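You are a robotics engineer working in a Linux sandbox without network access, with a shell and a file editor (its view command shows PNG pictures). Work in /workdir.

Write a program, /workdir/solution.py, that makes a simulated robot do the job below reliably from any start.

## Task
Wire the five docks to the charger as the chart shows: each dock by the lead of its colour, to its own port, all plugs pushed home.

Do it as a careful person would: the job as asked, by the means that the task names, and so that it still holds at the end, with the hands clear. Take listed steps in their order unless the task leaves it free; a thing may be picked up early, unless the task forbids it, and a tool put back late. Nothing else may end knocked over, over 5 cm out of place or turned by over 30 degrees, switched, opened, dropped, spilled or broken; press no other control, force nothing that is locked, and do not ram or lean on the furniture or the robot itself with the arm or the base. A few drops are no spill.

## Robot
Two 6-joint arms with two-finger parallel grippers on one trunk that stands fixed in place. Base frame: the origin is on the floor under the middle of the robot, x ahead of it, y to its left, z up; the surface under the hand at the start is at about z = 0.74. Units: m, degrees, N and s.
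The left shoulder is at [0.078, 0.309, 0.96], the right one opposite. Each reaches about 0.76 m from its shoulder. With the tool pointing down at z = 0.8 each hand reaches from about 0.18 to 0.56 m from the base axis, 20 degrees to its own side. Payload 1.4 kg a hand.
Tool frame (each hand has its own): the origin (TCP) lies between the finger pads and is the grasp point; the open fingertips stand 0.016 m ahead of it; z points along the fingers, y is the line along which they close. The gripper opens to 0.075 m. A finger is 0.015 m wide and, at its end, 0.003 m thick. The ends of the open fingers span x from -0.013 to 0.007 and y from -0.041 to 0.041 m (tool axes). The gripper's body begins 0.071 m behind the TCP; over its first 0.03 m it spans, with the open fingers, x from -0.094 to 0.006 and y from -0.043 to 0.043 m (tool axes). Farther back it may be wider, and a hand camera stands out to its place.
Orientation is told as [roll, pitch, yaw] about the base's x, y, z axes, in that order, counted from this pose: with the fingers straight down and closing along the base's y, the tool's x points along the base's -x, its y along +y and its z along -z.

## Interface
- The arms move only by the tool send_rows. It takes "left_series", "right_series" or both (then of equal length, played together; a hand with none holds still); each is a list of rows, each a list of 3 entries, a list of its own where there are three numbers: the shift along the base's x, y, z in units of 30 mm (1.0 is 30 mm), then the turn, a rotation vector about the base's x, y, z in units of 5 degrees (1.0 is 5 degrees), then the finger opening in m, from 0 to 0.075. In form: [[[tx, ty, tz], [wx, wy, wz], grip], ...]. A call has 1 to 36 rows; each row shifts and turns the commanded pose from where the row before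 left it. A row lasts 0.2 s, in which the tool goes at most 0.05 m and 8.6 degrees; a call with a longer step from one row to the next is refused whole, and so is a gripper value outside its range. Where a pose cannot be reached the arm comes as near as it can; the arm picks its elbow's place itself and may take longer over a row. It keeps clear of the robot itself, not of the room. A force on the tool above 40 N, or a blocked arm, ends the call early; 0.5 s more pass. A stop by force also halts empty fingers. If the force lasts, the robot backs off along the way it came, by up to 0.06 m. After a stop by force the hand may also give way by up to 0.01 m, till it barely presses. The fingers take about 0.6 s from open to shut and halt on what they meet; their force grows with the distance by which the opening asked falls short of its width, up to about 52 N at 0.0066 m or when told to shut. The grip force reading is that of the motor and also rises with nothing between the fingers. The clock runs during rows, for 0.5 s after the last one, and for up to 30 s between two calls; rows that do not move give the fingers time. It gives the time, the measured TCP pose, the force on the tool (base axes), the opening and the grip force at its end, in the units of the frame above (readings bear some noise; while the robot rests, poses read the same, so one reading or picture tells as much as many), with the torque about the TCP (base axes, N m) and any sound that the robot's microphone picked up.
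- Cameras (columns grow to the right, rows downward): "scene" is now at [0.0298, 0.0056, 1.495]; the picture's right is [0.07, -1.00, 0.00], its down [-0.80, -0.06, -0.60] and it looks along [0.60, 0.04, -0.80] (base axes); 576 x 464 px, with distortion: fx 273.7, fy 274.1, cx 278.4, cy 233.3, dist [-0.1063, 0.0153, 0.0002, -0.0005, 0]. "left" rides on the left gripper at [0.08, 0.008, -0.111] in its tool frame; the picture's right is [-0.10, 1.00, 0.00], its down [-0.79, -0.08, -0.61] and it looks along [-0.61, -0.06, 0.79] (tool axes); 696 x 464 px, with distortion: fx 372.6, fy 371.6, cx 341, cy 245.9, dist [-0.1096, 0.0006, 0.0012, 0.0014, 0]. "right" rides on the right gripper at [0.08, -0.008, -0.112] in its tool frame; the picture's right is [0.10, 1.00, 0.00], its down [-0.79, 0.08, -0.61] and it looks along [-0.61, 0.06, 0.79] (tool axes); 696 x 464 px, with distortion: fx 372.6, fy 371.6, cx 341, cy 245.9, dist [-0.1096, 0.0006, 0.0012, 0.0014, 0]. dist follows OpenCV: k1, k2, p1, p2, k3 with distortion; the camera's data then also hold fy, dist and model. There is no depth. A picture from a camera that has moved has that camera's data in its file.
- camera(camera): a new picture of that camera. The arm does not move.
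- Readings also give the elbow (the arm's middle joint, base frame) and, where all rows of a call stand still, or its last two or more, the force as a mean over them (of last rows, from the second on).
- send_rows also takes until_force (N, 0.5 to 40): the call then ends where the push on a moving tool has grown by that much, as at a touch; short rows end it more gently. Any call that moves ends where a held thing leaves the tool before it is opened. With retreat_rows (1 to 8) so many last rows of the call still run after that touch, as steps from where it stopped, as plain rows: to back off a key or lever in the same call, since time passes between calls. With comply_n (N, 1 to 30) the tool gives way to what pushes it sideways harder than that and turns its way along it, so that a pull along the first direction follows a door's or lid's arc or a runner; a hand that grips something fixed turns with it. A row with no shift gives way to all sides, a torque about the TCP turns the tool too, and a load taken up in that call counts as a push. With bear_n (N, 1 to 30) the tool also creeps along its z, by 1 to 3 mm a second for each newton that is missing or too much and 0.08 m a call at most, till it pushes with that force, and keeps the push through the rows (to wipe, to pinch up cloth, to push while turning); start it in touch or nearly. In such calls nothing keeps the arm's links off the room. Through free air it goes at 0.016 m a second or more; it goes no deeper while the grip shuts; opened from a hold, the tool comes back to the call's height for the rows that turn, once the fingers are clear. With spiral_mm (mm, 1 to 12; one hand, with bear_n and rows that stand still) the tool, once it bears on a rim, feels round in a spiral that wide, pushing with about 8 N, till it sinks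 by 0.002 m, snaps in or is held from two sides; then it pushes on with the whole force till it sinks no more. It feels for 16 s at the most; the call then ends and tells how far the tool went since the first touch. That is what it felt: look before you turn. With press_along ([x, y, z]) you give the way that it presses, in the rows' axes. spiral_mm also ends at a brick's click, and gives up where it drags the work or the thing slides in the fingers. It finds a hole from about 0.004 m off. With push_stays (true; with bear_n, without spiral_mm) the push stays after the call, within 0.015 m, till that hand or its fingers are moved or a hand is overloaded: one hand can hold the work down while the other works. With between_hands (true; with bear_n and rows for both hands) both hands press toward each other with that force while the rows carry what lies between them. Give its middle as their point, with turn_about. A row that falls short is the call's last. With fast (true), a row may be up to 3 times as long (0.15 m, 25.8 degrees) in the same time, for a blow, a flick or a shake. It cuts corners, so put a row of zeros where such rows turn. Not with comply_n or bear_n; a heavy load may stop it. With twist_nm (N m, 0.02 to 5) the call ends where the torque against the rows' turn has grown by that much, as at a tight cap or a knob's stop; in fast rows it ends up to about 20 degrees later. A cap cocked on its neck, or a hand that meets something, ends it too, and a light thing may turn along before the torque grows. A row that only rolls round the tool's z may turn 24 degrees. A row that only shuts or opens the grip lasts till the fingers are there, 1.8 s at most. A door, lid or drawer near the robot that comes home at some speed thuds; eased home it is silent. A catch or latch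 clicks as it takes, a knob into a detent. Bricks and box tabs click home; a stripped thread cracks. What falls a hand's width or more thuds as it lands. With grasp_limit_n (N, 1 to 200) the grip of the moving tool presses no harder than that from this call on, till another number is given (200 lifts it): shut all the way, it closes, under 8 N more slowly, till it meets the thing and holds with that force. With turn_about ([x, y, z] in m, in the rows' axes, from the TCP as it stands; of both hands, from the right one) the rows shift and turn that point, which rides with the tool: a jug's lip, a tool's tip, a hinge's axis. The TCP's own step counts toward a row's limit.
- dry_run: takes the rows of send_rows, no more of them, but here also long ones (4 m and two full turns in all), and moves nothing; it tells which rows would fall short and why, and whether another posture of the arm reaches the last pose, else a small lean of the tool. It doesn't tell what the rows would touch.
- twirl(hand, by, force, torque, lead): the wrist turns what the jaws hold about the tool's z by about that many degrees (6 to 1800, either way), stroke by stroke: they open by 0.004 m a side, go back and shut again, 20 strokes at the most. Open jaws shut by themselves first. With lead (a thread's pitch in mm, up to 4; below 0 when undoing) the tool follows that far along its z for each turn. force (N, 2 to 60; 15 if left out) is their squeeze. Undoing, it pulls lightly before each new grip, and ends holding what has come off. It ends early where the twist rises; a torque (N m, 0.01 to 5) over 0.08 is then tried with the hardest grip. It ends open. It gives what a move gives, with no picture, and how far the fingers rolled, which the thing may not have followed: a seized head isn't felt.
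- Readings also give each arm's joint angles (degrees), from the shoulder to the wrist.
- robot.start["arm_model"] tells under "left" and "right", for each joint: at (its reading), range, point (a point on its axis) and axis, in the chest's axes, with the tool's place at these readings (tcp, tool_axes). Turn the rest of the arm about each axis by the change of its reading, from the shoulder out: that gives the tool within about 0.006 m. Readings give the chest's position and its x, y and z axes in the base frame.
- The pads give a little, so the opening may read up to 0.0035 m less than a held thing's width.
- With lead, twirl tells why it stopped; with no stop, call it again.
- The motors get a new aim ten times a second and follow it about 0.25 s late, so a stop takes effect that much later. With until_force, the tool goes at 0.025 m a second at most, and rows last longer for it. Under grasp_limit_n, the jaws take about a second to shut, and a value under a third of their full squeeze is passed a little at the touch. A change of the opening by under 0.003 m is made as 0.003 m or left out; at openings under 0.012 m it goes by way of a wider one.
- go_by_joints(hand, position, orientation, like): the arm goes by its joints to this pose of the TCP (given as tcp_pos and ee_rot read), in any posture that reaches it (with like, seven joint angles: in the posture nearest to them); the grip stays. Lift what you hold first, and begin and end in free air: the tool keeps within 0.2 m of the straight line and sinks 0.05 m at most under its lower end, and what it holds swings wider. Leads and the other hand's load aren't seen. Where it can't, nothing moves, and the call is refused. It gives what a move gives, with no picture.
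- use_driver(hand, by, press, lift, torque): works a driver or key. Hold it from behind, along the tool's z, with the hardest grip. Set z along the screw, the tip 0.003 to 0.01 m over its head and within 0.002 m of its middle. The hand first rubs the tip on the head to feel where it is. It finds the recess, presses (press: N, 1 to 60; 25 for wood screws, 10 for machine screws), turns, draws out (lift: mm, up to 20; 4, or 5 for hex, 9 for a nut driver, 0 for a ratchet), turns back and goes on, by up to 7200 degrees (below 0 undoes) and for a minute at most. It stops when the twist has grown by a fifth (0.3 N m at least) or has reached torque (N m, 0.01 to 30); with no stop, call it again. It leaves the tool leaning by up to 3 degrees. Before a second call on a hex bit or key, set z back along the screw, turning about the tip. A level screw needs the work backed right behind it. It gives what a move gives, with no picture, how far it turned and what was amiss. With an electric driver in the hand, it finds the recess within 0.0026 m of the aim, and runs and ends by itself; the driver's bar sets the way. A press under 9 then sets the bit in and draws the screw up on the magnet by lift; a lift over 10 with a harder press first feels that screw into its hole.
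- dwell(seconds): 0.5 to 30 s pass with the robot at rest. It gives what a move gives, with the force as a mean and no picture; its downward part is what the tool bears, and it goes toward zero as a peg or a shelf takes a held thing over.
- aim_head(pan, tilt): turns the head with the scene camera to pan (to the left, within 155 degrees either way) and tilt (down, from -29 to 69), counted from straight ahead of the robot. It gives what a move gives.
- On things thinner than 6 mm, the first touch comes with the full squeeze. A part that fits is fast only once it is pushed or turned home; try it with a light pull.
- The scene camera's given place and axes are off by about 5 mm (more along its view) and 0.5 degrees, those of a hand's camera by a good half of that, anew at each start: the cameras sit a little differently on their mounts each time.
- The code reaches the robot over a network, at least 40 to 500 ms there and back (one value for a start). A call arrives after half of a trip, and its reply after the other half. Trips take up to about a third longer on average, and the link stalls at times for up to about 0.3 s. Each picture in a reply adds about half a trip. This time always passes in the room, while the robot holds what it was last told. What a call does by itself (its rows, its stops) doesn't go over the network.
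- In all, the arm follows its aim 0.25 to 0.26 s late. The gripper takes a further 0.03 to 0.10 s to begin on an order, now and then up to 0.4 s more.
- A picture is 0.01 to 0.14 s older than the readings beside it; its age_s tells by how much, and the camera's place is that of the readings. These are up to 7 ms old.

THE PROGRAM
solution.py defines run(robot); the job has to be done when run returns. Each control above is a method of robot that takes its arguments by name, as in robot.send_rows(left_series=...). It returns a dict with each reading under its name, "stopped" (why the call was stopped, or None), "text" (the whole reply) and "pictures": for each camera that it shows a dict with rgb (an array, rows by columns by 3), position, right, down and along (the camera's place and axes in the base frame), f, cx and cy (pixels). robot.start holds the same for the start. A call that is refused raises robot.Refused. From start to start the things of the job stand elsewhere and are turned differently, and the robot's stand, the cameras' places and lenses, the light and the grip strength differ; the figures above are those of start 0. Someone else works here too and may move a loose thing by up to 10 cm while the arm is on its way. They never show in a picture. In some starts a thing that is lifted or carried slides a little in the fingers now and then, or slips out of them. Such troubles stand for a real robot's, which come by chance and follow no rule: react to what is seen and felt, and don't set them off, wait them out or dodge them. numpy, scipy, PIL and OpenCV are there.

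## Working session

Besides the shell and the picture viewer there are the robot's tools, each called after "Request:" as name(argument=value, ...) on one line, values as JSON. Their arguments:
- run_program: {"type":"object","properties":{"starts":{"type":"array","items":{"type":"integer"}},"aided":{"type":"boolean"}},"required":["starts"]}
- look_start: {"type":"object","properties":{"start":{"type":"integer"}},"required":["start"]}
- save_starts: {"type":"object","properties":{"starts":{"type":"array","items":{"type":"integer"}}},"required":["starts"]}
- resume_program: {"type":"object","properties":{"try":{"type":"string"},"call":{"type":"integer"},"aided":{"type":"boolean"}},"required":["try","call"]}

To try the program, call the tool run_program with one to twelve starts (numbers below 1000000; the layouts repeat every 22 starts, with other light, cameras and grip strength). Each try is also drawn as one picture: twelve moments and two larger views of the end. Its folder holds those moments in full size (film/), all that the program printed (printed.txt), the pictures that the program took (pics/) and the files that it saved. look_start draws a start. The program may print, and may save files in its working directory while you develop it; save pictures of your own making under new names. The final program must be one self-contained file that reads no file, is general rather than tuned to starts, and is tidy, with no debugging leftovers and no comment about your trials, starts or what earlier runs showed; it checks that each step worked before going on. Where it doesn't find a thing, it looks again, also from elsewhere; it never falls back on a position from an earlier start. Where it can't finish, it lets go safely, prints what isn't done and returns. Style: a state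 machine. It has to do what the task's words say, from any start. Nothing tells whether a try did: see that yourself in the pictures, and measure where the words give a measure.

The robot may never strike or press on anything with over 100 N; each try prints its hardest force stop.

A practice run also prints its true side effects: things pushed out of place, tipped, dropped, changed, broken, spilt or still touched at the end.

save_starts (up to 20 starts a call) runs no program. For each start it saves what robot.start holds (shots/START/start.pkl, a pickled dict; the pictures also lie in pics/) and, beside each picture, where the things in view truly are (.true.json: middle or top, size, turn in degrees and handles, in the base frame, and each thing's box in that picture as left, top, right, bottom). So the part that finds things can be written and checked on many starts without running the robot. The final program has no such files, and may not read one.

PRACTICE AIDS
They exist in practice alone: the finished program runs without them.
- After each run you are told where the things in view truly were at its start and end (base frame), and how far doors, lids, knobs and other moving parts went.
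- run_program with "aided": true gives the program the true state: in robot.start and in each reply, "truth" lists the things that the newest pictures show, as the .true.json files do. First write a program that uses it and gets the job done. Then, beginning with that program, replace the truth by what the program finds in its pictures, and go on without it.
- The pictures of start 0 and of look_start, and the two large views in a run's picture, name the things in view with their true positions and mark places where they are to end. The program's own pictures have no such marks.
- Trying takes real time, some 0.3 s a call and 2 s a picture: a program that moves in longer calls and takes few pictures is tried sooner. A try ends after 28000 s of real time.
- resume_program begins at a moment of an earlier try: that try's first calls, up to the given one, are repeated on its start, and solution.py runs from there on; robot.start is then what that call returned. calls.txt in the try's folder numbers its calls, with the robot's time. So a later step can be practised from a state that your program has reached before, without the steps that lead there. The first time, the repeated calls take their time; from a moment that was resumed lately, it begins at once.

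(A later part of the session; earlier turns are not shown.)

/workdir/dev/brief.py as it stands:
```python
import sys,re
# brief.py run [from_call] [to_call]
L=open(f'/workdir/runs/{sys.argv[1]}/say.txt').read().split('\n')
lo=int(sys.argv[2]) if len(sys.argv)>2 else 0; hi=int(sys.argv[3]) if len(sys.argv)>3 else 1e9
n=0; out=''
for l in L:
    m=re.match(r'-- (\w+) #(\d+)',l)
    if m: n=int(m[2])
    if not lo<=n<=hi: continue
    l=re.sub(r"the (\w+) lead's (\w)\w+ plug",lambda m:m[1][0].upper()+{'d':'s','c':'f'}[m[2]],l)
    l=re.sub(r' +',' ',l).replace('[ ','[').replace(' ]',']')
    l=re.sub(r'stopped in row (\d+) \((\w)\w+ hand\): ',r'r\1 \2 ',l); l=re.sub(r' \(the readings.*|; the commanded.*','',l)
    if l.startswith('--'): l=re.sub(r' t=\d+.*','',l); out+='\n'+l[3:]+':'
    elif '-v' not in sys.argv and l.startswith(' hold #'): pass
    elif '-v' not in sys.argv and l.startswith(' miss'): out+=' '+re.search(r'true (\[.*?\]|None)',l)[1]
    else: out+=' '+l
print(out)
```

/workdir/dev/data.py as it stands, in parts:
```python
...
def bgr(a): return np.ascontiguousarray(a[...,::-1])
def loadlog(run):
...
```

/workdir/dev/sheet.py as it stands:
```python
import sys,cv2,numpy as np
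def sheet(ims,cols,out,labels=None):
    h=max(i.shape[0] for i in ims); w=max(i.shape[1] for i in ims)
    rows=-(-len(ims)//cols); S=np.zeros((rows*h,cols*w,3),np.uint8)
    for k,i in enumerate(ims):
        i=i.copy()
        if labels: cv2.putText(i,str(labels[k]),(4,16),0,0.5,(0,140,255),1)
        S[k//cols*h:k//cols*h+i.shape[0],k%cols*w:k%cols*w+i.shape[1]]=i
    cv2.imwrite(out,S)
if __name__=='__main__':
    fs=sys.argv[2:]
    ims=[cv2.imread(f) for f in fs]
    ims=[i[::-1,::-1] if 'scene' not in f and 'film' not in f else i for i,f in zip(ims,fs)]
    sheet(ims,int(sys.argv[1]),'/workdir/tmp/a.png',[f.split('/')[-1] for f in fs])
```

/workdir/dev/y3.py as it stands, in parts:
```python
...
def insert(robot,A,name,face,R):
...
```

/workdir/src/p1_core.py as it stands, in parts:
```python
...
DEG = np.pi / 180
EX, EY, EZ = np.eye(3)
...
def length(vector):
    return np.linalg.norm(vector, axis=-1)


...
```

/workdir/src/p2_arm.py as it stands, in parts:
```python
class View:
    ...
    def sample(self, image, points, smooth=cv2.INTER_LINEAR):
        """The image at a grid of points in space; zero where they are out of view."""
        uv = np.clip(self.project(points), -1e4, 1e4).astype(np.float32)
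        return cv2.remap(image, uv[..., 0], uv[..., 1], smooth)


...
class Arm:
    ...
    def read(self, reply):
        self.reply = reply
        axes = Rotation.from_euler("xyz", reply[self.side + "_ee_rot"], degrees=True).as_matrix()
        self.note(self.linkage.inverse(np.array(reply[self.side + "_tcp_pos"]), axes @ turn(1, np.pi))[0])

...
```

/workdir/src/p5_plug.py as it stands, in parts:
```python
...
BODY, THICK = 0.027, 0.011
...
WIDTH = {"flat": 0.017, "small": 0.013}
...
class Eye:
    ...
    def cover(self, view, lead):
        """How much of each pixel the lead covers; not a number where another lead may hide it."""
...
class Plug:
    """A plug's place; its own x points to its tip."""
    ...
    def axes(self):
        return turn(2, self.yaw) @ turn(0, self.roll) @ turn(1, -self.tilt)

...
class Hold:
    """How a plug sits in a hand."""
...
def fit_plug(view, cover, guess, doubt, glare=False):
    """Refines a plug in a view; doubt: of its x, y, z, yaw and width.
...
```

View /workdir/tmp/a.png

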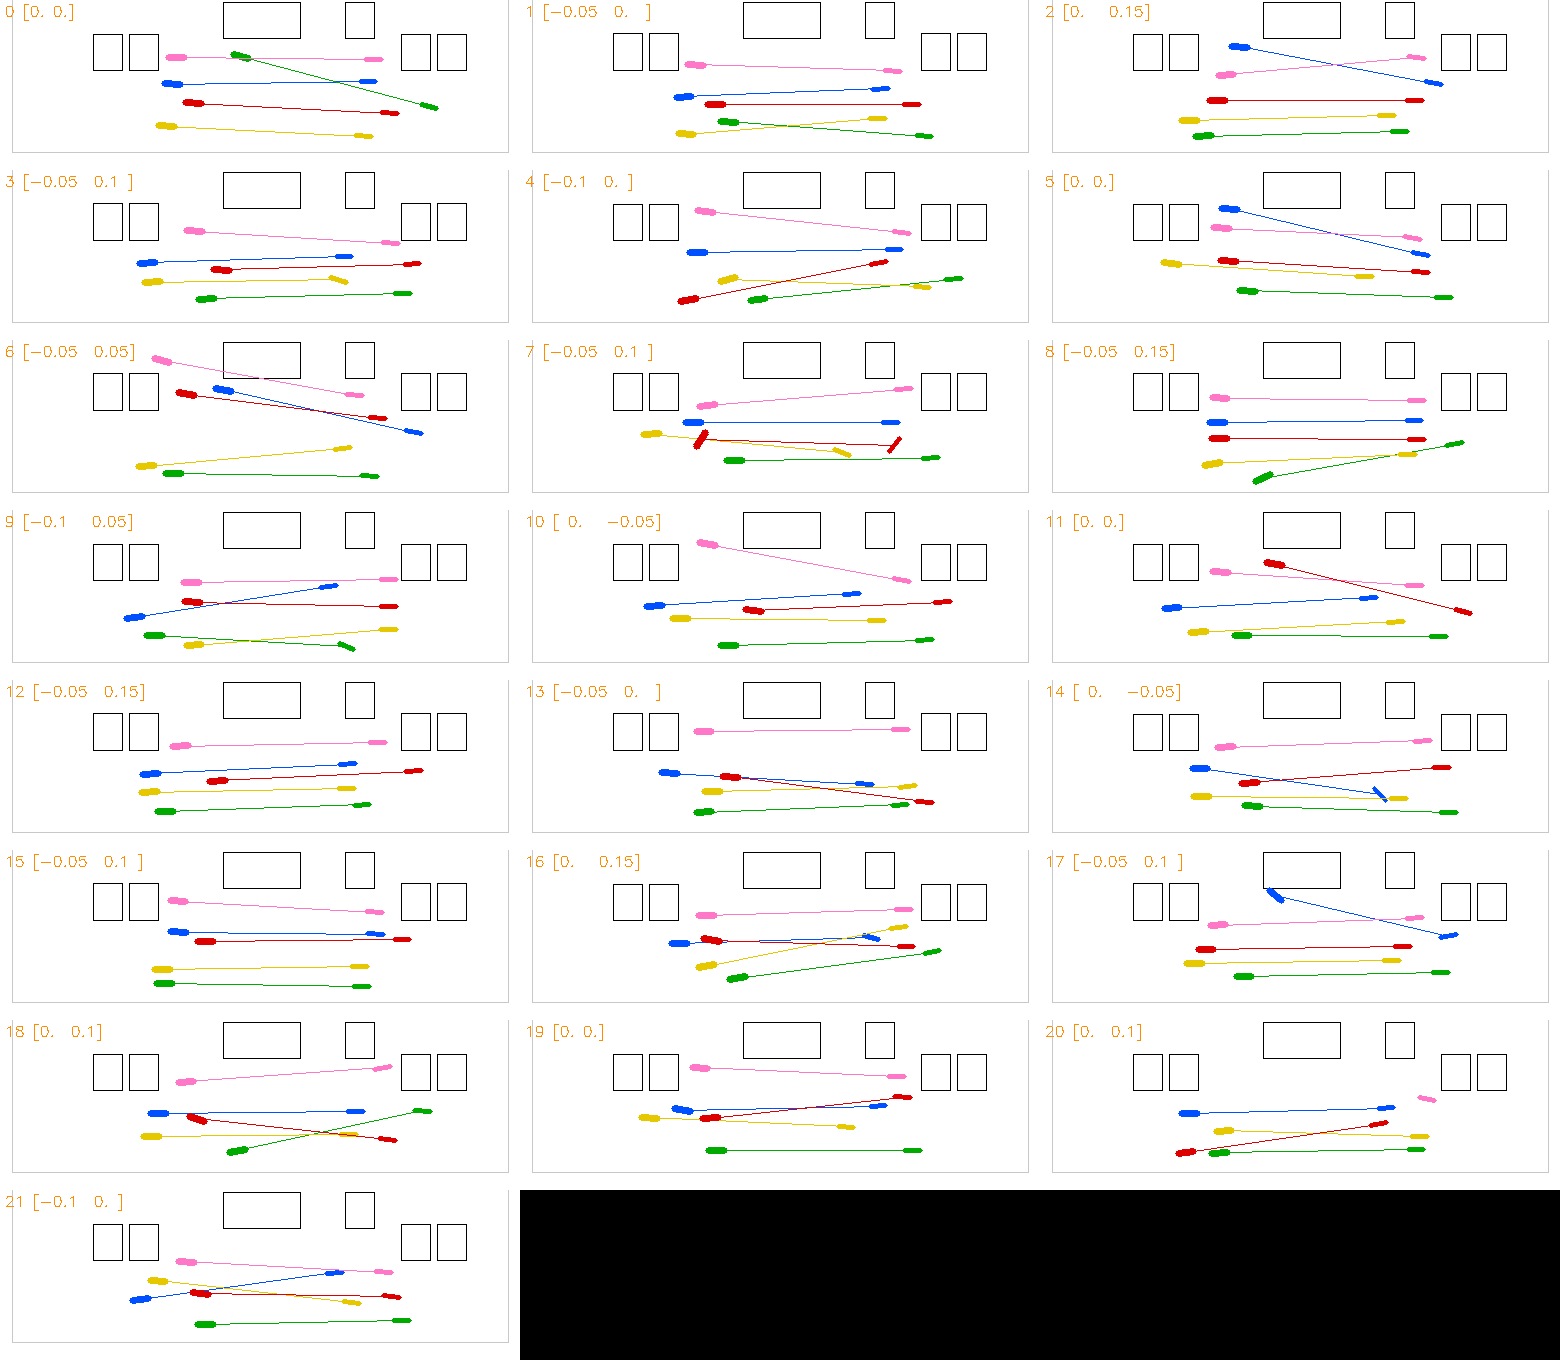

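```bash
cd /workdir && ls runs/029_start1/film runs/029_start1/pics | head -30; ls runs/029_start1/pics | wc -l; ls runs/029_start1/pics | grep scene | grep png | tr '\n' ' '; python3 dev/brief.py 029_start1 | cut -c1-260 | head -70
```

```text
runs/029_start1/film:
00_0s.png
01_99s.png
02_190s.png
03_414s.png
04_529s.png
05_667s.png
06_833s.png
07_975s.png
08_1079s.png
09_1197s.png
10_1296s.png
11_1346s.png

runs/029_start1/pics:
000_left.json
000_left.png
000_right.json
000_right.png
000_scene.json
000_scene.png
005_scene.json
005_scene.png
007_left.json
007_left.png
010_left.json
010_left.png
012_left.json
012_left.png
015_left.json
372
000_scene.png 005_scene.png 080_scene.png 081_scene.png 104_scene.png 130_scene.png 166_scene.png 190_scene.png 217_scene.png 227_scene.png 237_scene.png 247_scene.png 257_scene.png 267_scene.png 269_scene.png 271_scene.png 273_scene.png 275_scene.png 277_scene.png 334_scene.png 342_scene.png 350_scene.png 358_scene.png 366_scene.png 374_scene.png 412_scene.png 439_scene.png 447_scene.png 455_scene.png 463_scene.png 471_scene.png 479_scene.png 490_scene.png 499_scene.png 508_scene.png 517_scene.png 526_scene.png 538_scene.png 547_scene.png 566_scene.png 588_scene.png 592_scene.png 596_scene.png 604_scene.png 612_scene.png 
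find_layout #0:
measure_sockets #4: [[0.4333, 0.3786, 0.7741], [0.4331, 0.2891, 0.7739], [0.5147, -0.2511, 0.774], [0.4354, -0.3914, 0.774], [0.4358, -0.4817, 0.7741], [0.5134, 0.0663, 0.774]] [6, 7, 7, 7, 6, 6, 8, 8, 8, 6]
read_chart #62:
choose #63:  Ps at [0.431 -0.28 0.745] yaw -90 | err [-1. -1.9 0.5] yaw 2.0 tilt 0.0 (true 0) w 20.3
locate #64:  Ps at [0.433 -0.283 0.746] yaw -91 | err [1.8 0.5 0.5] yaw 0.9 tilt -0.2 (true 0) w 12.4
plan #66:  grip right 43 0 stage None 
grasp #66:  refit #69 0.01 at [0.432 -0.283 0.746] yaw -92 | err [1.8 -0.8 0.9] yaw -0.4 tilt -0.2 (true 0) w 12.6 | hold [18.8 -0.6 32.8] lp 44  width 0.012 hold [4.1 -0. 15.2]
carry #72:
align #74: [2. 0. 0.6]
push #77: HEARD snap
release #78:
choose #81:  Pf at [0.44 0.177 0.745] yaw 80 | err [-3. 3.2 0.5] yaw -1.0 tilt 0.0 (true 0) w 22.3
locate #83:  Pf at [0.444 0.178 0.746] yaw 80 | err [-0.8 0.3 0.5] yaw -0.6 tilt 0.2 (true 0) w 16.5
plan #85:  grip right 43 0 stage None 
grasp #85:  refit #89 0.02 at [0.441 0.179 0.745] yaw 80 | err [-0.7 2.4 -0.] yaw -0.8 tilt -0.7 (true 0) w 16.0 | hold [14.9 1.8 30.3] lp 43  width 0.016 hold [1.1 0. 15.4]
carry #92:
align #94: [1. 1. 0.6]
push #97: [5. -0. 0.2] HEARD snap
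release #100:
choose #103:  Ys at [0.311 -0.242 0.745] yaw -90 | err [-1.2 -1.6 0.5] yaw 1.0 tilt 0.0 (true 0) w 17.3
locate #105:  Ys at [0.313 -0.244 0.746] yaw -90 | err [1.2 0.2 0.5] yaw 0.5 tilt -0.1 (true 0) w 12.2
plan #107:  grip right 0 0 stage (array([0.375, -0.3]), -45) 
grasp #107:  refit #110 0.00 at [0.313 -0.244 0.745] yaw -91 | err [1.1 0.4 -0.1] yaw 0.3 tilt -0.1 (true 0) w 12.9 | hold [-3.9 2.2 39.] lp -0  width 0.012 hold [-1.3 -0. 11.6]
set_aside #113:
locate #117:  Ys at [0.373 -0.301 0.746] yaw -48 | err [1.1 -0.5 -0.5] yaw -0.4 tilt 3.0 (true -3) w 12.3
plan #119:  grip right 43 0 stage None 
grasp #119:  refit #122 0.02 at [0.373 -0.301 0.747] yaw -49 | err [1.2 -0.5 1.1] yaw -1.2 tilt 2.7 (true -3) w 12.4 | hold [18.7 -2. 33.1] lp 43  width 0.012 hold [3.2 -0. 14.9]
carry #125:
align #127: [2. 0. 0.4]
push #130: HEARD snap
release #131:
choose #134:  Yf at [0.284 0.035 0.745] yaw 90 | err [-3.1 1.1 -0.5] yaw -2.0 tilt 2.0 (true -2) w 21.7
locate #136:  Yf at [0.283 0.038 0.746] yaw 93 | err [-0. 2.1 -0.5] yaw 1.4 tilt 2.0 (true -2) w 16.4
plan #138:  grip right 43 0 stage None 
grasp #138:  refit #141 0.25 at [0.284 0.038 0.744] yaw 89 | err [0.1 0.6 -1.9] yaw -3.0 tilt -2.2 (true -2) w 14.8 | hold [21.7 1.7 34.1] lp 48  width 0.0162 hold [2. -0. 16.3]
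carry #144:
align #146: [0. -1. 4.] [1. -1. -0.4]
push #152: HEARD snap
release #153:
choose #156:  Rs at [0.348 -0.328 0.745] yaw -95 | err [-0.7 -1.2 0.5] yaw -4.0 tilt 0.0 (true 0) w 15.3
locate #158:  Rs at [0.351 -0.332 0.746] yaw -90 | err [3.2 1.5 0.5] yaw 1.0 tilt -0.2 (true 0) w 11.9
plan #160:  grip right 43 0 stage None 
grasp #160:  refit #163 0.01 at [0.349 -0.332 0.746] yaw -91 | err [3.2 0.5 1.] yaw -0.3 tilt -0.6 (true 0) w 12.3 | hold [18.4 -1.1 32.6] lp 44  width 0.012 hold [3.3 0. 13.1]
carry #166:
align #168: [-24. 68.6 -15.6] HEARD pop [-30. 59.8 -5.6] STOP r17 r the force on the tool passed its limit at 40 N !! SETBACK the right arm stopped: r17 r the force on the tool passed its limit at 40 N
recover #175:
choose #181:  Bs at [0.365 0.234 0.745] yaw 95 | err [487.4 -21. 0.5] yaw 168.0 tilt 0.0 (true 0) w 20.2
locate #183:  Bf at [0.369 0.237 0.746] yaw 97 | err [-0.9 -1. 0.5] yaw -0.1 tilt 0.1 (true 0) w 15.7
plan #185:  grip right 43 0 stage None 
grasp #185:  refit failed 0.32 at [0.369 0.237 0.746] yaw 97 | err [-0.9 -1. 0.5] yaw -0.1 tilt 0.1 (true 0) w 15.7 !! SETBACK Bf does not show where it should
recover #189:
choose #190:  Bs at [0.365 0.235 0.745] yaw 90 | err [487.5 21.5 0.5] yaw 163.0 tilt 0.0 (true 0) w 20.4
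locate #192:  Bf at [0.369 0.237 0.746] yaw 97 | err [-0.8 -0.6 0.5] yaw 0.0 tilt 0.2 (true 0) w 15.6
plan #194:  grip right 43 0 stage None 
grasp #194:  refit failed 0.30 at [0.369 0.237 0.746] yaw 97 | err [-0.8 -0.6 0.5] yaw 0.0 tilt 0.2 (true 0) w 15.6 !! SETBACK Bf does not show where it should
recover #198:
choose #199:  Bs at [0.365 0.234 0.745] yaw 95 | err [487.5 -21. 0.5] yaw 168.0 tilt 0.0 (true 0) w 20.4
locate #201:  Bf at [0.369 0.237 0.746] yaw 97 | err [-0.7 -0.7 0.5] yaw 0.1 tilt 0.2 (true 0) w 15.6
plan #203:  grip right 43 0 stage None 
grasp #203:  refit failed 0.30 at [0.369 0.237 0.746] yaw 97 | err [-0.7 -0.7 0.5] yaw 0.1 tilt 0.2 (true 0) w 15.6 !! SETBACK Bf does not show where it should
recover #207:
choose #208:  Bs at [0.365 0.234 0.745] yaw 95 | err [487.4 -21. 0.5] yaw 168.0 tilt 0.0 (true 0) w 20.3
locate #210:  Bf at [0.369 0.238 0.746] yaw 97 | err [-0.6 -0.8 0.5] yaw 0.1 tilt 0.2 (true 0) w 15.6
plan #212:  grip right 43 0 stage None 
grasp #212:  refit failed 0.31 at [0.369 0.238 0.746] yaw 97 | err [-0.6 -0.8 0.5] yaw 0.1 tilt 0.2 (true 0) w 15.6 !! SETBACK Bf does not show where it should
recover #216:
choose #217:  Bs at [0.365 0.234 0.745] yaw 95 | err [487.5 -21. 0.5] yaw 168.0 tilt 0.0 (true 0) w 20.4
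locate #219:  Bf at [0.369 0.237 0.746] yaw 97 | err [-0.9 -0.8 0.5] yaw 0.0 tilt 0.2 (true 0) w 15.7
plan #221:  grip right 43 0 stage None 
```

```bash
cd /workdir && python3 - <<'E'
import cv2,sys
sys.path.insert(0,'dev')
from sheet import sheet
ims=[]
for n in ['081','104','130','166','190','217']:
    im=cv2.imread(f'runs/029_start1/pics/{n}_scene.png')[170:370,110:470]
    ims.append(cv2.resize(im,None,fx=2,fy=2,interpolation=cv2.INTER_CUBIC))
sheet(ims,2,'tmp/a.png')
E
```

```text
(no output)
```

View /workdir/tmp/a.png

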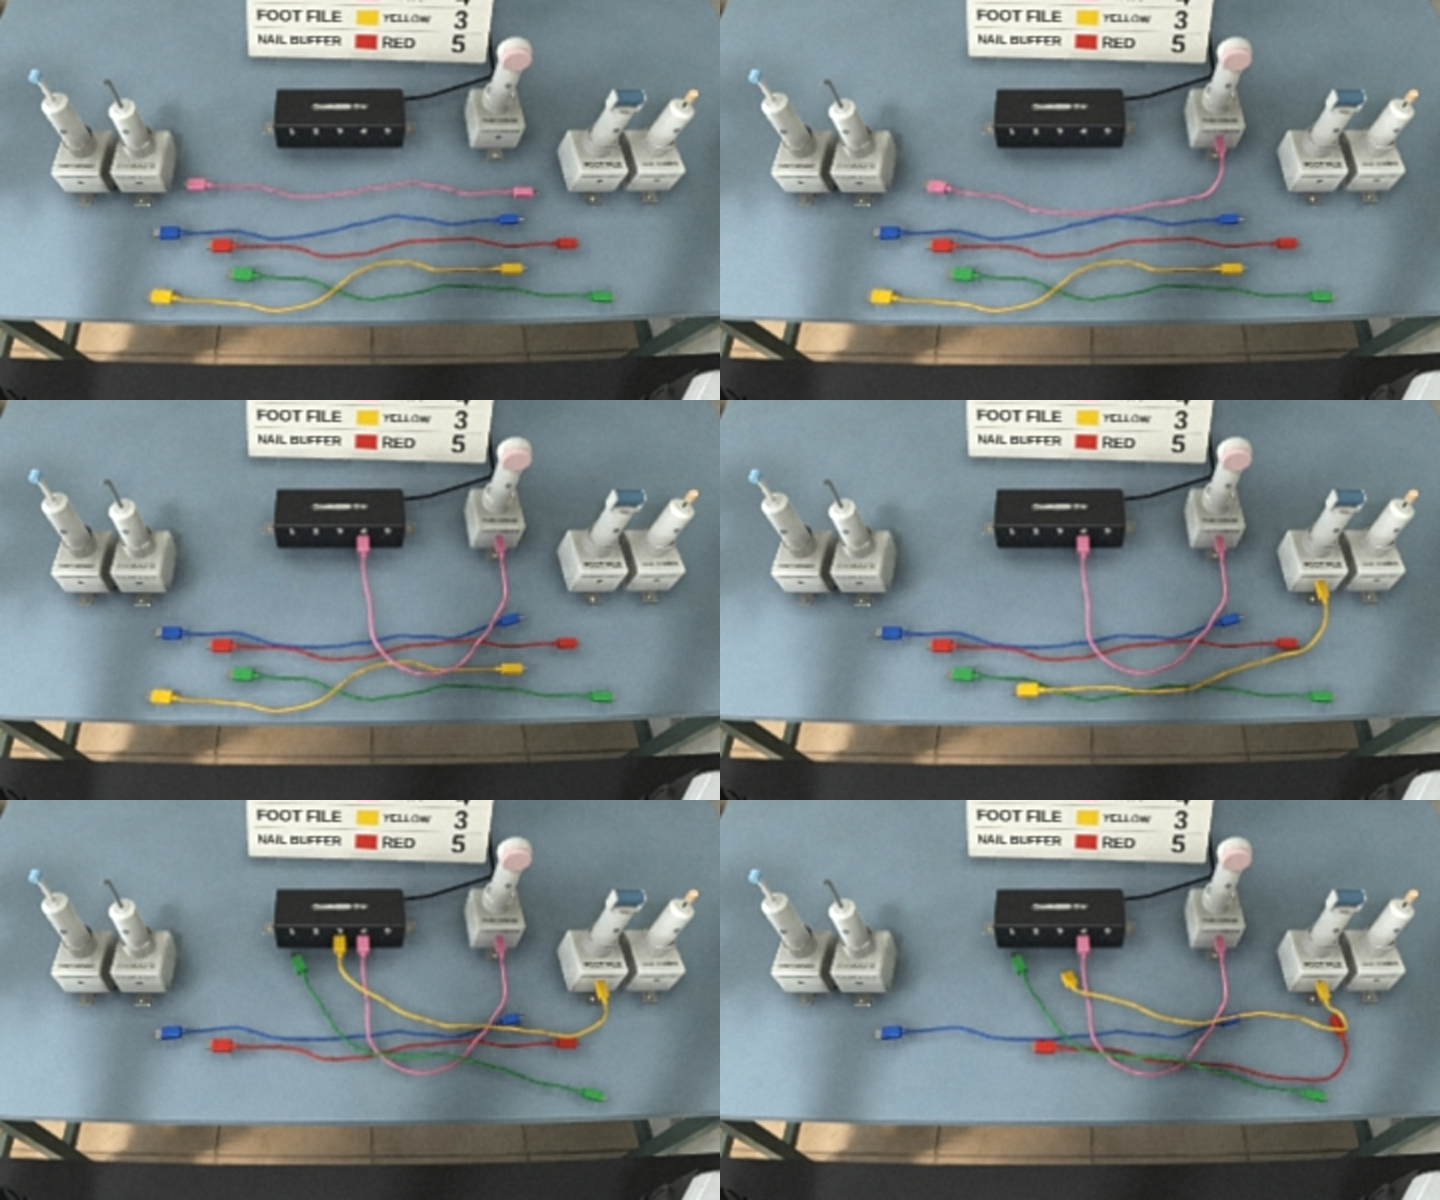

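```bash
cd /workdir && python3 dev/brief.py 028_start0 | grep -E "^(choose|plan|align|push|release|report|recover)|SETB|END" | cut -c1-150 | awk 'NR<75'; ls runs/028_start0/pics | grep scene.png | tr '\n' ' '
```

```text
choose #63:  Ps at [0.507 -0.276 0.745] yaw -90 | err [-6.9 -4.1 0.5] yaw 0.0 tilt 0.0 (true 0) w 22.7
plan #66:  grip right 43 0 stage None 
align #74:  refit #77 0.19 at [0.54 -0.246 0.776] yaw -7 | err [-2.5 1.9 -4.8] yaw -7.0 tilt -5.1 (true 5) w 10.1 | hold [5.6 0.1 18.1] lp 47 [0. 2. 9
push #86:  refit #88 0.21 at [0.539 -0.244 0.766] yaw -10 | err [-3.6 2.1 -6.5] yaw -10.3 tilt 0.2 (true 4) w 8.7 | hold [6.2 0.2 18.7] lp 41 [0. 3. -
release #91:
choose #95:  Pf at [0.51 0.188 0.745] yaw 85 | err [-0.9 5.6 0.5] yaw -1.0 tilt 0.0 (true 0) w 22.3
plan #99:  grip left 38 0 stage None 
align #107:  refit #110 0.04 at [0.541 -0.039 0.783] yaw -3 | err [-1.1 1.5 0.5] yaw -2.5 tilt 1.5 (true 1) w 17.1 | hold [3.9 0.1 19.4] lp 35 [0. -0.
push #116:  refit #118 0.04 at [0.54 -0.037 0.77] yaw -3 | err [-2.5 1.1 0.6] yaw -3.1 tilt 1.4 (true 0) w 17.0 | hold [3.9 -0.1 19.5] lp 35 [0. 3. -5
recover #122:
choose #128:  Pf at [0.517 -0.011 0.745] yaw -15 | err [-4.4 0.5 -0.5] yaw 7.0 tilt 3.0 (true -3) w 20.2
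plan #132:  grip left 43 0 stage None 
align #140:  refit #143 0.20 at [0.542 -0.04 0.779] yaw -3 | err [-0.1 1.5 -2.5] yaw -3.4 tilt -3.5 (true 0) w 17.5 | hold [5.4 -0.4 16.5] lp 49 [0. -
push #158:  refit #160 0.10 at [0.542 -0.039 0.772] yaw -5 | err [-0.6 1.4 -0.8] yaw -3.7 tilt 3.6 (true -1) w 17.4 | hold [3.9 -0.4 15.4] lp 42 [1. 0
release #161:
choose #164:  Ys at [0.317 -0.253 0.745] yaw -90 | err [-5. -3.3 0.5] yaw 3.0 tilt 0.0 (true 0) w 17.4
locate #166: Traceback (most recent call last):  File "solution.py", line 1562, in run  try: Wiring.run(self)  ~~~~~~~~~~^^^^^^  File "solution.py", l
000_scene.png 005_scene.png 080_scene.png 081_scene.png 121_scene.png 159_scene.png 199_scene.png 
```

```bash
cd /workdir && python3 dev/brief.py 029_start3 | grep -E "^(choose|plan|align|push|report)|SETB|END" | cut -c1-130 | uniq | awk 'NR<70'; ls runs/029_start3/pics | grep scene.png | tr '\n' ' '
```

```text
choose #63:  Ps at [0.426 -0.224 0.745] yaw -95 | err [-2.7 -1.5 0.5] yaw -2.0 tilt 0.0 (true 0) w 19.2
plan #66:  grip right 0 flip 0 stage (array([0.45, -0.15]), -45) 
plan #78:  grip right 43 0 stage None 
align #86: [0. 2. 6.4] [2. 0. 0.4]
push #92: HEARD snap
choose #96:  Pf at [0.458 0.276 0.745] yaw 80 | err [-3.5 3.6 0.5] yaw 1.0 tilt 0.0 (true 0) w 22.0
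plan #100:  grip left 43 0 stage None 
align #108: [0. 1. 3.4] [1. -0. 0.4]
push #114: HEARD snap
choose #118:  Ys at [0.33 -0.113 0.745] yaw -95 | err [-1.6 -1.7 -0.5] yaw 0.0 tilt 2.0 (true -2) w 16.5
plan #122:  grip right 0 flip 0 stage (array([0.42, -0.09]), -30) 
plan #134:  grip right 43 0 stage None 
align #142: [1. 0. 0.]
push #145: HEARD snap
choose #149:  Yf at [0.305 0.132 0.745] yaw 80 | err [-1.4 1.2 0.5] yaw -4.0 tilt 0.0 (true 0) w 21.3
plan #153:  grip right 43 0 stage None 
align #161: [0. -0. 4.8] [1. -0. -0.6]
push #167: HEARD snap
choose #171:  Rs at [0.372 -0.287 0.745] yaw -95 | err [4.8 -2.1 0.5] yaw -5.0 tilt 0.0 (true 0) w 10.9
plan #175:
plan #177:  grip left 0 0 stage (array([0.3 , 0.27]), 75) tow
choose #188:
locate #190: !! SETBACK Gf is not in view
choose #190:  Rs at [0.358 -0.195 0.745] yaw -80 | err [-12.8 -3.6 0.5] yaw -5.0 tilt 0.0 (true 0) w 7.5
plan #194:  grip right 0 0 stage (array([0.345, -0.33]), -60) 
grasp #194:  refit failed 0.40 at [0.36 -0.202 0.745] yaw -88 | err [-5.4 -3.9 0.5] yaw -13.1 tilt 0.1 (true 0) w 3.7 !! SETBACK R
choose #198:  Rs at [0.359 -0.195 0.745] yaw -80 | err [-12.3 -3.3 0.5] yaw -5.0 tilt 0.0 (true 0) w 7.6
plan #202:  grip right 0 0 stage (array([0.345, -0.33]), -60) 
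grasp #202:  refit failed 0.40 at [0.36 -0.202 0.745] yaw -87 | err [-5.3 -3.8 0.5] yaw -12.4 tilt 0.1 (true 0) w 3.9 !! SETBACK R
choose #206:  Rs at [0.359 -0.195 0.745] yaw -80 | err [-12.3 -3.4 0.5] yaw -5.0 tilt 0.0 (true 0) w 7.5
plan #210:  grip right 0 0 stage (array([0.345, -0.33]), -60) 
grasp #210:  refit failed 0.35 at [0.361 -0.203 0.745] yaw -84 | err [-4.2 -3. 0.5] yaw -8.6 tilt 0.2 (true 0) w 5.2 !! SETBACK Rs
choose #214:  Rs at [0.359 -0.196 0.745] yaw -80 | err [-12.1 -3.3 0.5] yaw -5.0 tilt 0.0 (true 0) w 7.5
plan #218:  grip right 0 0 stage (array([0.345, -0.33]), -60) 
grasp #218:  refit failed 0.38 at [0.36 -0.202 0.745] yaw -88 | err [-5.1 -3.6 0.5] yaw -12.7 tilt 0.1 (true 0) w 3.8 !! SETBACK R
choose #222:
locate #224: !! SETBACK Gf is not in view
choose #224:
locate #226: !! SETBACK Gf is not in view
choose #226:
locate #228: !! SETBACK Gf is not in view
choose #228:
locate #230: !! SETBACK Gf is not in view
choose #230:  Gs at [0.299 -0.255 0.745] yaw -85 | err [-2. -1.4 0.5] yaw 3.0 tilt 0.0 (true 0) w 13.4
plan #234:  grip left 43 0 stage None 
align #243: [2. 0. -0.4]
push #246: HEARD snap
choose #250:  Bf at [0.386 0.412 0.745] yaw 45 | err [-2.6 0.8 0.5] yaw -9.0 tilt 0.0 (true 0) w 15.1
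plan #254:
plan #256:  grip left 0 0 stage (array([0.3 , -0.12]), -90) tow
choose #266:  Rf at [0.276 0.275 0.745] yaw 105 | err [-0.3 1.7 -2.5] yaw 7.0 tilt 11.0 (true -11) w 19.5
plan #270:  grip right 43 0 stage None 
align #279: [0. -2. 3.6] [0. 1. 3.6] [2. -0.4 0.]
push #288: HEARD snap
choose #292:  Bf at [0.379 0.36 0.745] yaw 75 | err [-3.3 2.1 0.5] yaw -4.0 tilt 0.0 (true 0) w 18.3
plan #296:  grip left 43 0 stage None 
align #304: [0. 1. 2.4] [0. -2.4 3.4] [2. 1. -0.6]
push #313: HEARD snap
choose #317:  Bs at [0.295 -0.119 0.745] yaw -85 | err [-2.1 -1.4 -0.5] yaw 2.0 tilt 0.0 (true 0) w 14.6
plan #321:  grip left 43 0 stage None 
align #329: [0. -2. 6.] [0. 0. 2.4] [2. 0. -0.6]
push #338: HEARD snap
choose #342:
locate #344: !! SETBACK Gf is not in view
choose #344:
locate #346: !! SETBACK Gf is not in view
choose #346:
locate #348: !! SETBACK Gf is not in view
choose #348:
000_scene.png 005_scene.png 080_scene.png 081_scene.png 123_scene.png 148_scene.png 183_scene.png 207_scene.png 226_scene.png 228_scene.png 236_scene.png 244_scene.png 252_scene.png 260_scene.png 262_scene.png 264_scene.png 266_scene.png 268_scene.png 289_scene.png 306_scene.png 333_scene.png 359_scene.png 385_scene.png 387_scene.png 389_scene.png 391_scene.png 393_scene.png 395_scene.png 397_scene.png 399_scene.png 401_scene.png 403_scene.png 405_scene.png 407_scene.png 409_scene.png 411_scene.png 413_scene.png 
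```

```bash
cd /workdir && python3 - <<'E'
import cv2,sys
sys.path.insert(0,'dev')
from sheet import sheet
ims=[]
N=['207','226','289','306','333','359','385']
for n in N[1:]:
    im=cv2.imread(f'runs/029_start3/pics/{n}_scene.png')[170:370,60:420]
    ims.append(cv2.resize(im,None,fx=2,fy=2,interpolation=cv2.INTER_CUBIC))
sheet(ims,2,'tmp/a.png',N[1:])
E
```

```text
(no output)
```

View /workdir/tmp/a.png

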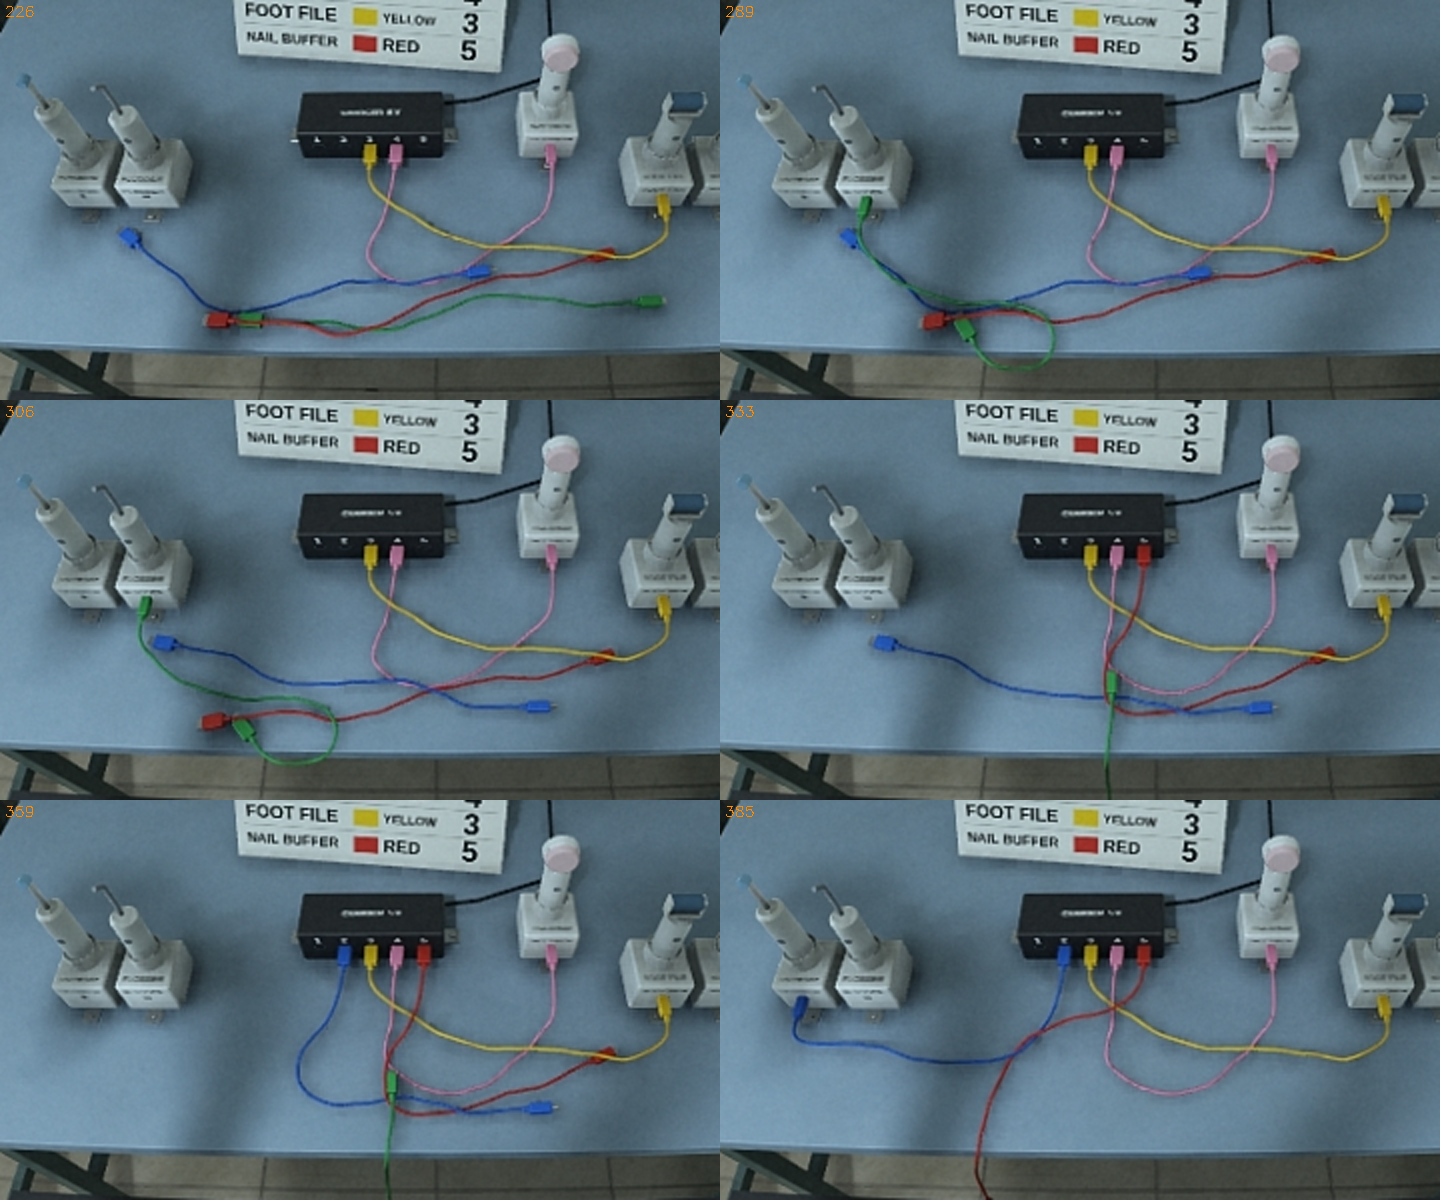

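```bash
cd /workdir && cat > tmp/u4.py <<'E'
exec(open('/workdir/dev/data.py').read())
for run in sys.argv[1:]:
  D=loadlog(run); last=None; out=''
  for r in D['log']:
    t=r['truth']
    if not t: continue
    v=r['view']; tcp,axes=v.tool
    pitch=np.degrees(np.arcsin(length(axes[:2,2])))
    if not r['held']: out+='\n%s%d lying %d pitch %.0f | lp:'%(r['kind'][0],r['lead'],t['tilt']-90,pitch)
    else: out+=' %.0f'%(pitch-(t['tilt']-90))
  print(run,'\n'.join(l for l in out.split('\n') if not l.endswith(':')))
E
python3 tmp/u4.py 028_start0 029_start1 029_start3; python3 tmp/u3.py 028_start0 029_start1 029_start3 | tail -40
```

```text
028_start0 
s2 lying 0 pitch 43 | lp: 43 42 42 42 42 42 43
f2 lying 0 pitch 39 | lp: 38 37 37 37 37 38 96
f2 lying -3 pitch 42 | lp: 46 46 46 46 46 46 45 46
029_start1 
s2 lying 0 pitch 43 | lp: 43 45
f2 lying 0 pitch 43 | lp: 43 44 44
s3 lying -3 pitch 43 | lp: 46 45
f3 lying -2 pitch 43 | lp: 45 45 46
s4 lying 0 pitch 43 | lp: 43 45 48
s4 lying 0 pitch 43 | lp: 44 45 46 48 50 43 44 44 44 41
f1 lying 0 pitch 43 | lp: 43 44 43 43
s1 lying 0 pitch 43 | lp: 44 43 43 42
s0 lying 0 pitch 43 | lp: 40
s0 lying 0 pitch 43 | lp: 43 42 43
029_start3 
s2 lying -8 pitch 43 | lp: 51 51 50
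f2 lying 0 pitch 43 | lp: 43 42 42
s3 lying 0 pitch 43 | lp: 43 43
f3 lying 0 pitch 42 | lp: 44 43 43
s1 lying 0 pitch 43 | lp: 43 44
f4 lying -11 pitch 42 | lp: 55 53 54 53
f0 lying 0 pitch 43 | lp: 43 42 42 42
s0 lying 0 pitch 43 | lp: 42 42 41 42
t0 90 s2 e 0.14 w 12.9 tilt 4.5 true 5 hy 0.1 | miss err [0.5 1.6] true [ 6.  -0.4  0. ] sc 0.58
t0 118 f2 e 0.06 w 17.1 tilt 8.4 true 0 hy 0.4 | miss err [0.  6.5] true [ 0.  3. -5.] sc 0.81
t0 120 f2 e 0.07 w 17.2 tilt 12.8 true -2 hy 0.3 | miss err [ 0.1 10.8] true [ 0.   4.  -8.8] sc 0.75
t0 122 f2 e 0.16 w 17.3 tilt 3.1 true -58 hy 0.4
t0 149 f2 e 0.10 w 17.2 tilt 0.7 true 0 hy 0.4 | miss err [0.6 1.2] true [ 1. -0.  0.] sc 0.79
t0 152 f2 e 0.10 w 17.3 tilt 0.3 true -1 hy 0.3 | miss err [0.1 1.7] true [ 0.   5.  -3.4] sc 0.79
t0 155 f2 e 0.10 w 17.2 tilt 0.8 true 0 hy 0.3 | miss err [0.8 1.3] true [ 0.  3. -1.] sc 0.79
t0 160 f2 e 0.10 w 17.2 tilt 2.0 true -1 hy 0.4 | miss err [0.8 2.1] true [ 1.   0.6 -1.4] sc 0.81
t1 99 f2 e 0.07 w 17.3 tilt 0.8 true -2 hy 0.2 | miss err [0.  2.2] true [ 5.  -0.   0.2] sc 0.80
t1 149 f3 e 0.12 w 17.2 tilt 2.3 true 0 hy -0.1 | miss err [0.1 1.5] true [ 0. -1.  4.] sc 0.79
t1 152 f3 e 0.13 w 17.3 tilt 1.0 true -1 hy -0.1 | miss err [0.2 1.8] true [ 1.  -1.  -0.4] sc 0.80
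t1 167 s4 e 0.07 w 12.8 tilt 8.7 true 0 hy 0.1
t1 171 s4 e 0.08 w 12.9 tilt 2.6 true -4 hy 0.6
t1 259 s4 e 0.08 w 13.0 tilt 9.8 true -1 hy 0.5
t1 263 s4 e 0.07 w 13.0 tilt 7.2 true -3 hy 0.5
t1 266 s4 e 0.07 w 13.0 tilt 6.2 true -3 hy 0.7
t1 272 s4 e 0.07 w 12.9 tilt 3.9 true -6 hy 0.6
t1 275 s4 e 0.07 w 12.9 tilt 9.6 true 2 hy 0.4
t1 278 s4 e 0.07 w 13.1 tilt 13.4 true 1 hy 0.3 | miss err [0. 8.] true [ 1.  -3.4 -1.6] sc 0.62
t1 281 s4 e 0.11 w 13.3 tilt 24.8 true 2 hy 1.9 | miss err [2.4 9.8] true [ 1.   3.  -0.2] sc 0.76
t1 284 s4 e 0.07 w 13.2 tilt 19.1 true 1 hy 0.5 | miss err [ 0.8 11.8] true [ 1.   1.  -0.6] sc 0.74
t1 286 s4 e 0.10 w 12.6 tilt 9.8 true 4 hy 0.2 | miss err [-0.   1.9] true [4.  0.6 0.6] sc 0.70
t1 357 f1 e 0.07 w 17.0 tilt 5.5 true -1 hy -0.1 | miss err [0.4 4.6] true [ 0.   2.  -4.4] sc 0.78
t1 513 s0 e 0.05 w 12.6 tilt 20.5 true 3 hy 0.1
t3 92 s2 e 0.15 w 13.1 tilt -3.1 true 1 hy 0.6 | miss err [ 0.4 -2.3] true [2.  0.  0.4] sc 0.69
t3 167 f3 e 0.09 w 17.2 tilt 2.5 true 1 hy -0.1 | miss err [-0.4  1.7] true [ 1.  -0.  -0.6] sc 0.80
t3 246 s1 e 0.17 w 12.5 tilt -12.8 true -1 hy 0.2 | miss err [-0.1 -5.5] true [ 2.   0.  -0.4] sc 0.70
t3 278 f4 e 0.30 w 16.8 tilt 14.7 true -11 hy 0.2
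t3 288 f4 e 0.18 w 16.8 tilt 1.3 true 0 hy 0.4 | miss err [0.5 1.3] true [ 2.  -0.4  0. ] sc 0.80
t3 303 f0 e 0.07 w 16.8 tilt 15.0 true 0 hy 0.1
t3 307 f0 e 0.08 w 17.0 tilt 1.7 true 1 hy 0.3 | miss err [0.3 1.3] true [0.  1.  2.4] sc 0.84
t3 313 f0 e 0.08 w 17.1 tilt 1.3 true 1 hy 0.3 | miss err [-0.   1.6] true [ 2.   1.  -0.6] sc 0.83
t3 328 s0 e 0.15 w 12.6 tilt 22.0 true 1 hy 0.1
t3 338 s0 e 0.16 w 12.7 tilt 0.1 true 1 hy 0.1 | miss err [0.2 1.4] true [ 2.   0.  -0.6] sc 0.67
small right 13 [ 0.44  0.3  -0.09] [0.63 4.3  8.14]
small left 9 [ 0.19  0.53 -0.86] [0.17 1.96 3.49]
flat right 8 [0.14 1.07 1.58] [0.31 0.47 0.44]
flat left 20 [0.35 0.97 0.71] [0.35 2.53 3.75]
```

```bash
cd /workdir && cat > tmp/u5.py <<'E'
exec(open('/workdir/dev/data.py').read())
ims=[];lab=[];R=[]
for run in sys.argv[1:]:
  D=loadlog(run); seq=0
  for r in D['log']:
    if not r['held']: seq+=1; continue
    if not r['truth']: continue
    v=r['view']; eye=D['eye'][r['side']]; g=r['guess']; t=r['truth']; tcp,axes=v.tool
    if abs(t['tilt']-90)>25: continue
    g=Plug(g.centre,np.arctan2(-axes[0,1],axes[1,1]),WIDTH[r['kind']],0,np.arcsin(axes[2,1])); 
    h=Hold(g,v.tool); g.tilt=(43*DEG-h.level_pitch)*-1
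    p,e=fit_plug(v,eye.cover(v,r['lead']),g,[0,.001,.003,0,.0003],True)
    rises=np.arange(0.013,-0.009,-0.0002); across=np.linspace(0.8,-0.8,40)*p.width
    edge = EX * (BODY / 2 - 0.001) + EZ * (THICK / 2 + rises[:, None, None]) + EY * across[:, None]
    im=v.sample(v.rgb,p.centre+edge@p.axes.T,cv2.INTER_CUBIC); tr=BODY*np.sin((t['tilt']-90)*DEG-p.tilt)
    R.append(dict(run=run,seq=seq,n=r['n'],im=im,true=tr,white=eye.white,colour=eye.colours[r['lead']]))
    im=bgr(cv2.resize(im,None,fx=2,fy=1.5)); y=int((0.013-tr)/0.0002*1.5); cv2.line(im,(0,y),(10,y),(255,255,255),1); ims.append(im); lab.append(r['n'])
pickle.dump(R,open('/workdir/tmp/strips.pkl','wb'))
sheet(ims,18,'/workdir/tmp/a.png',lab)
E
python3 tmp/u5.py 028_start0 029_start1 029_start3
```

```text
(no output)
```

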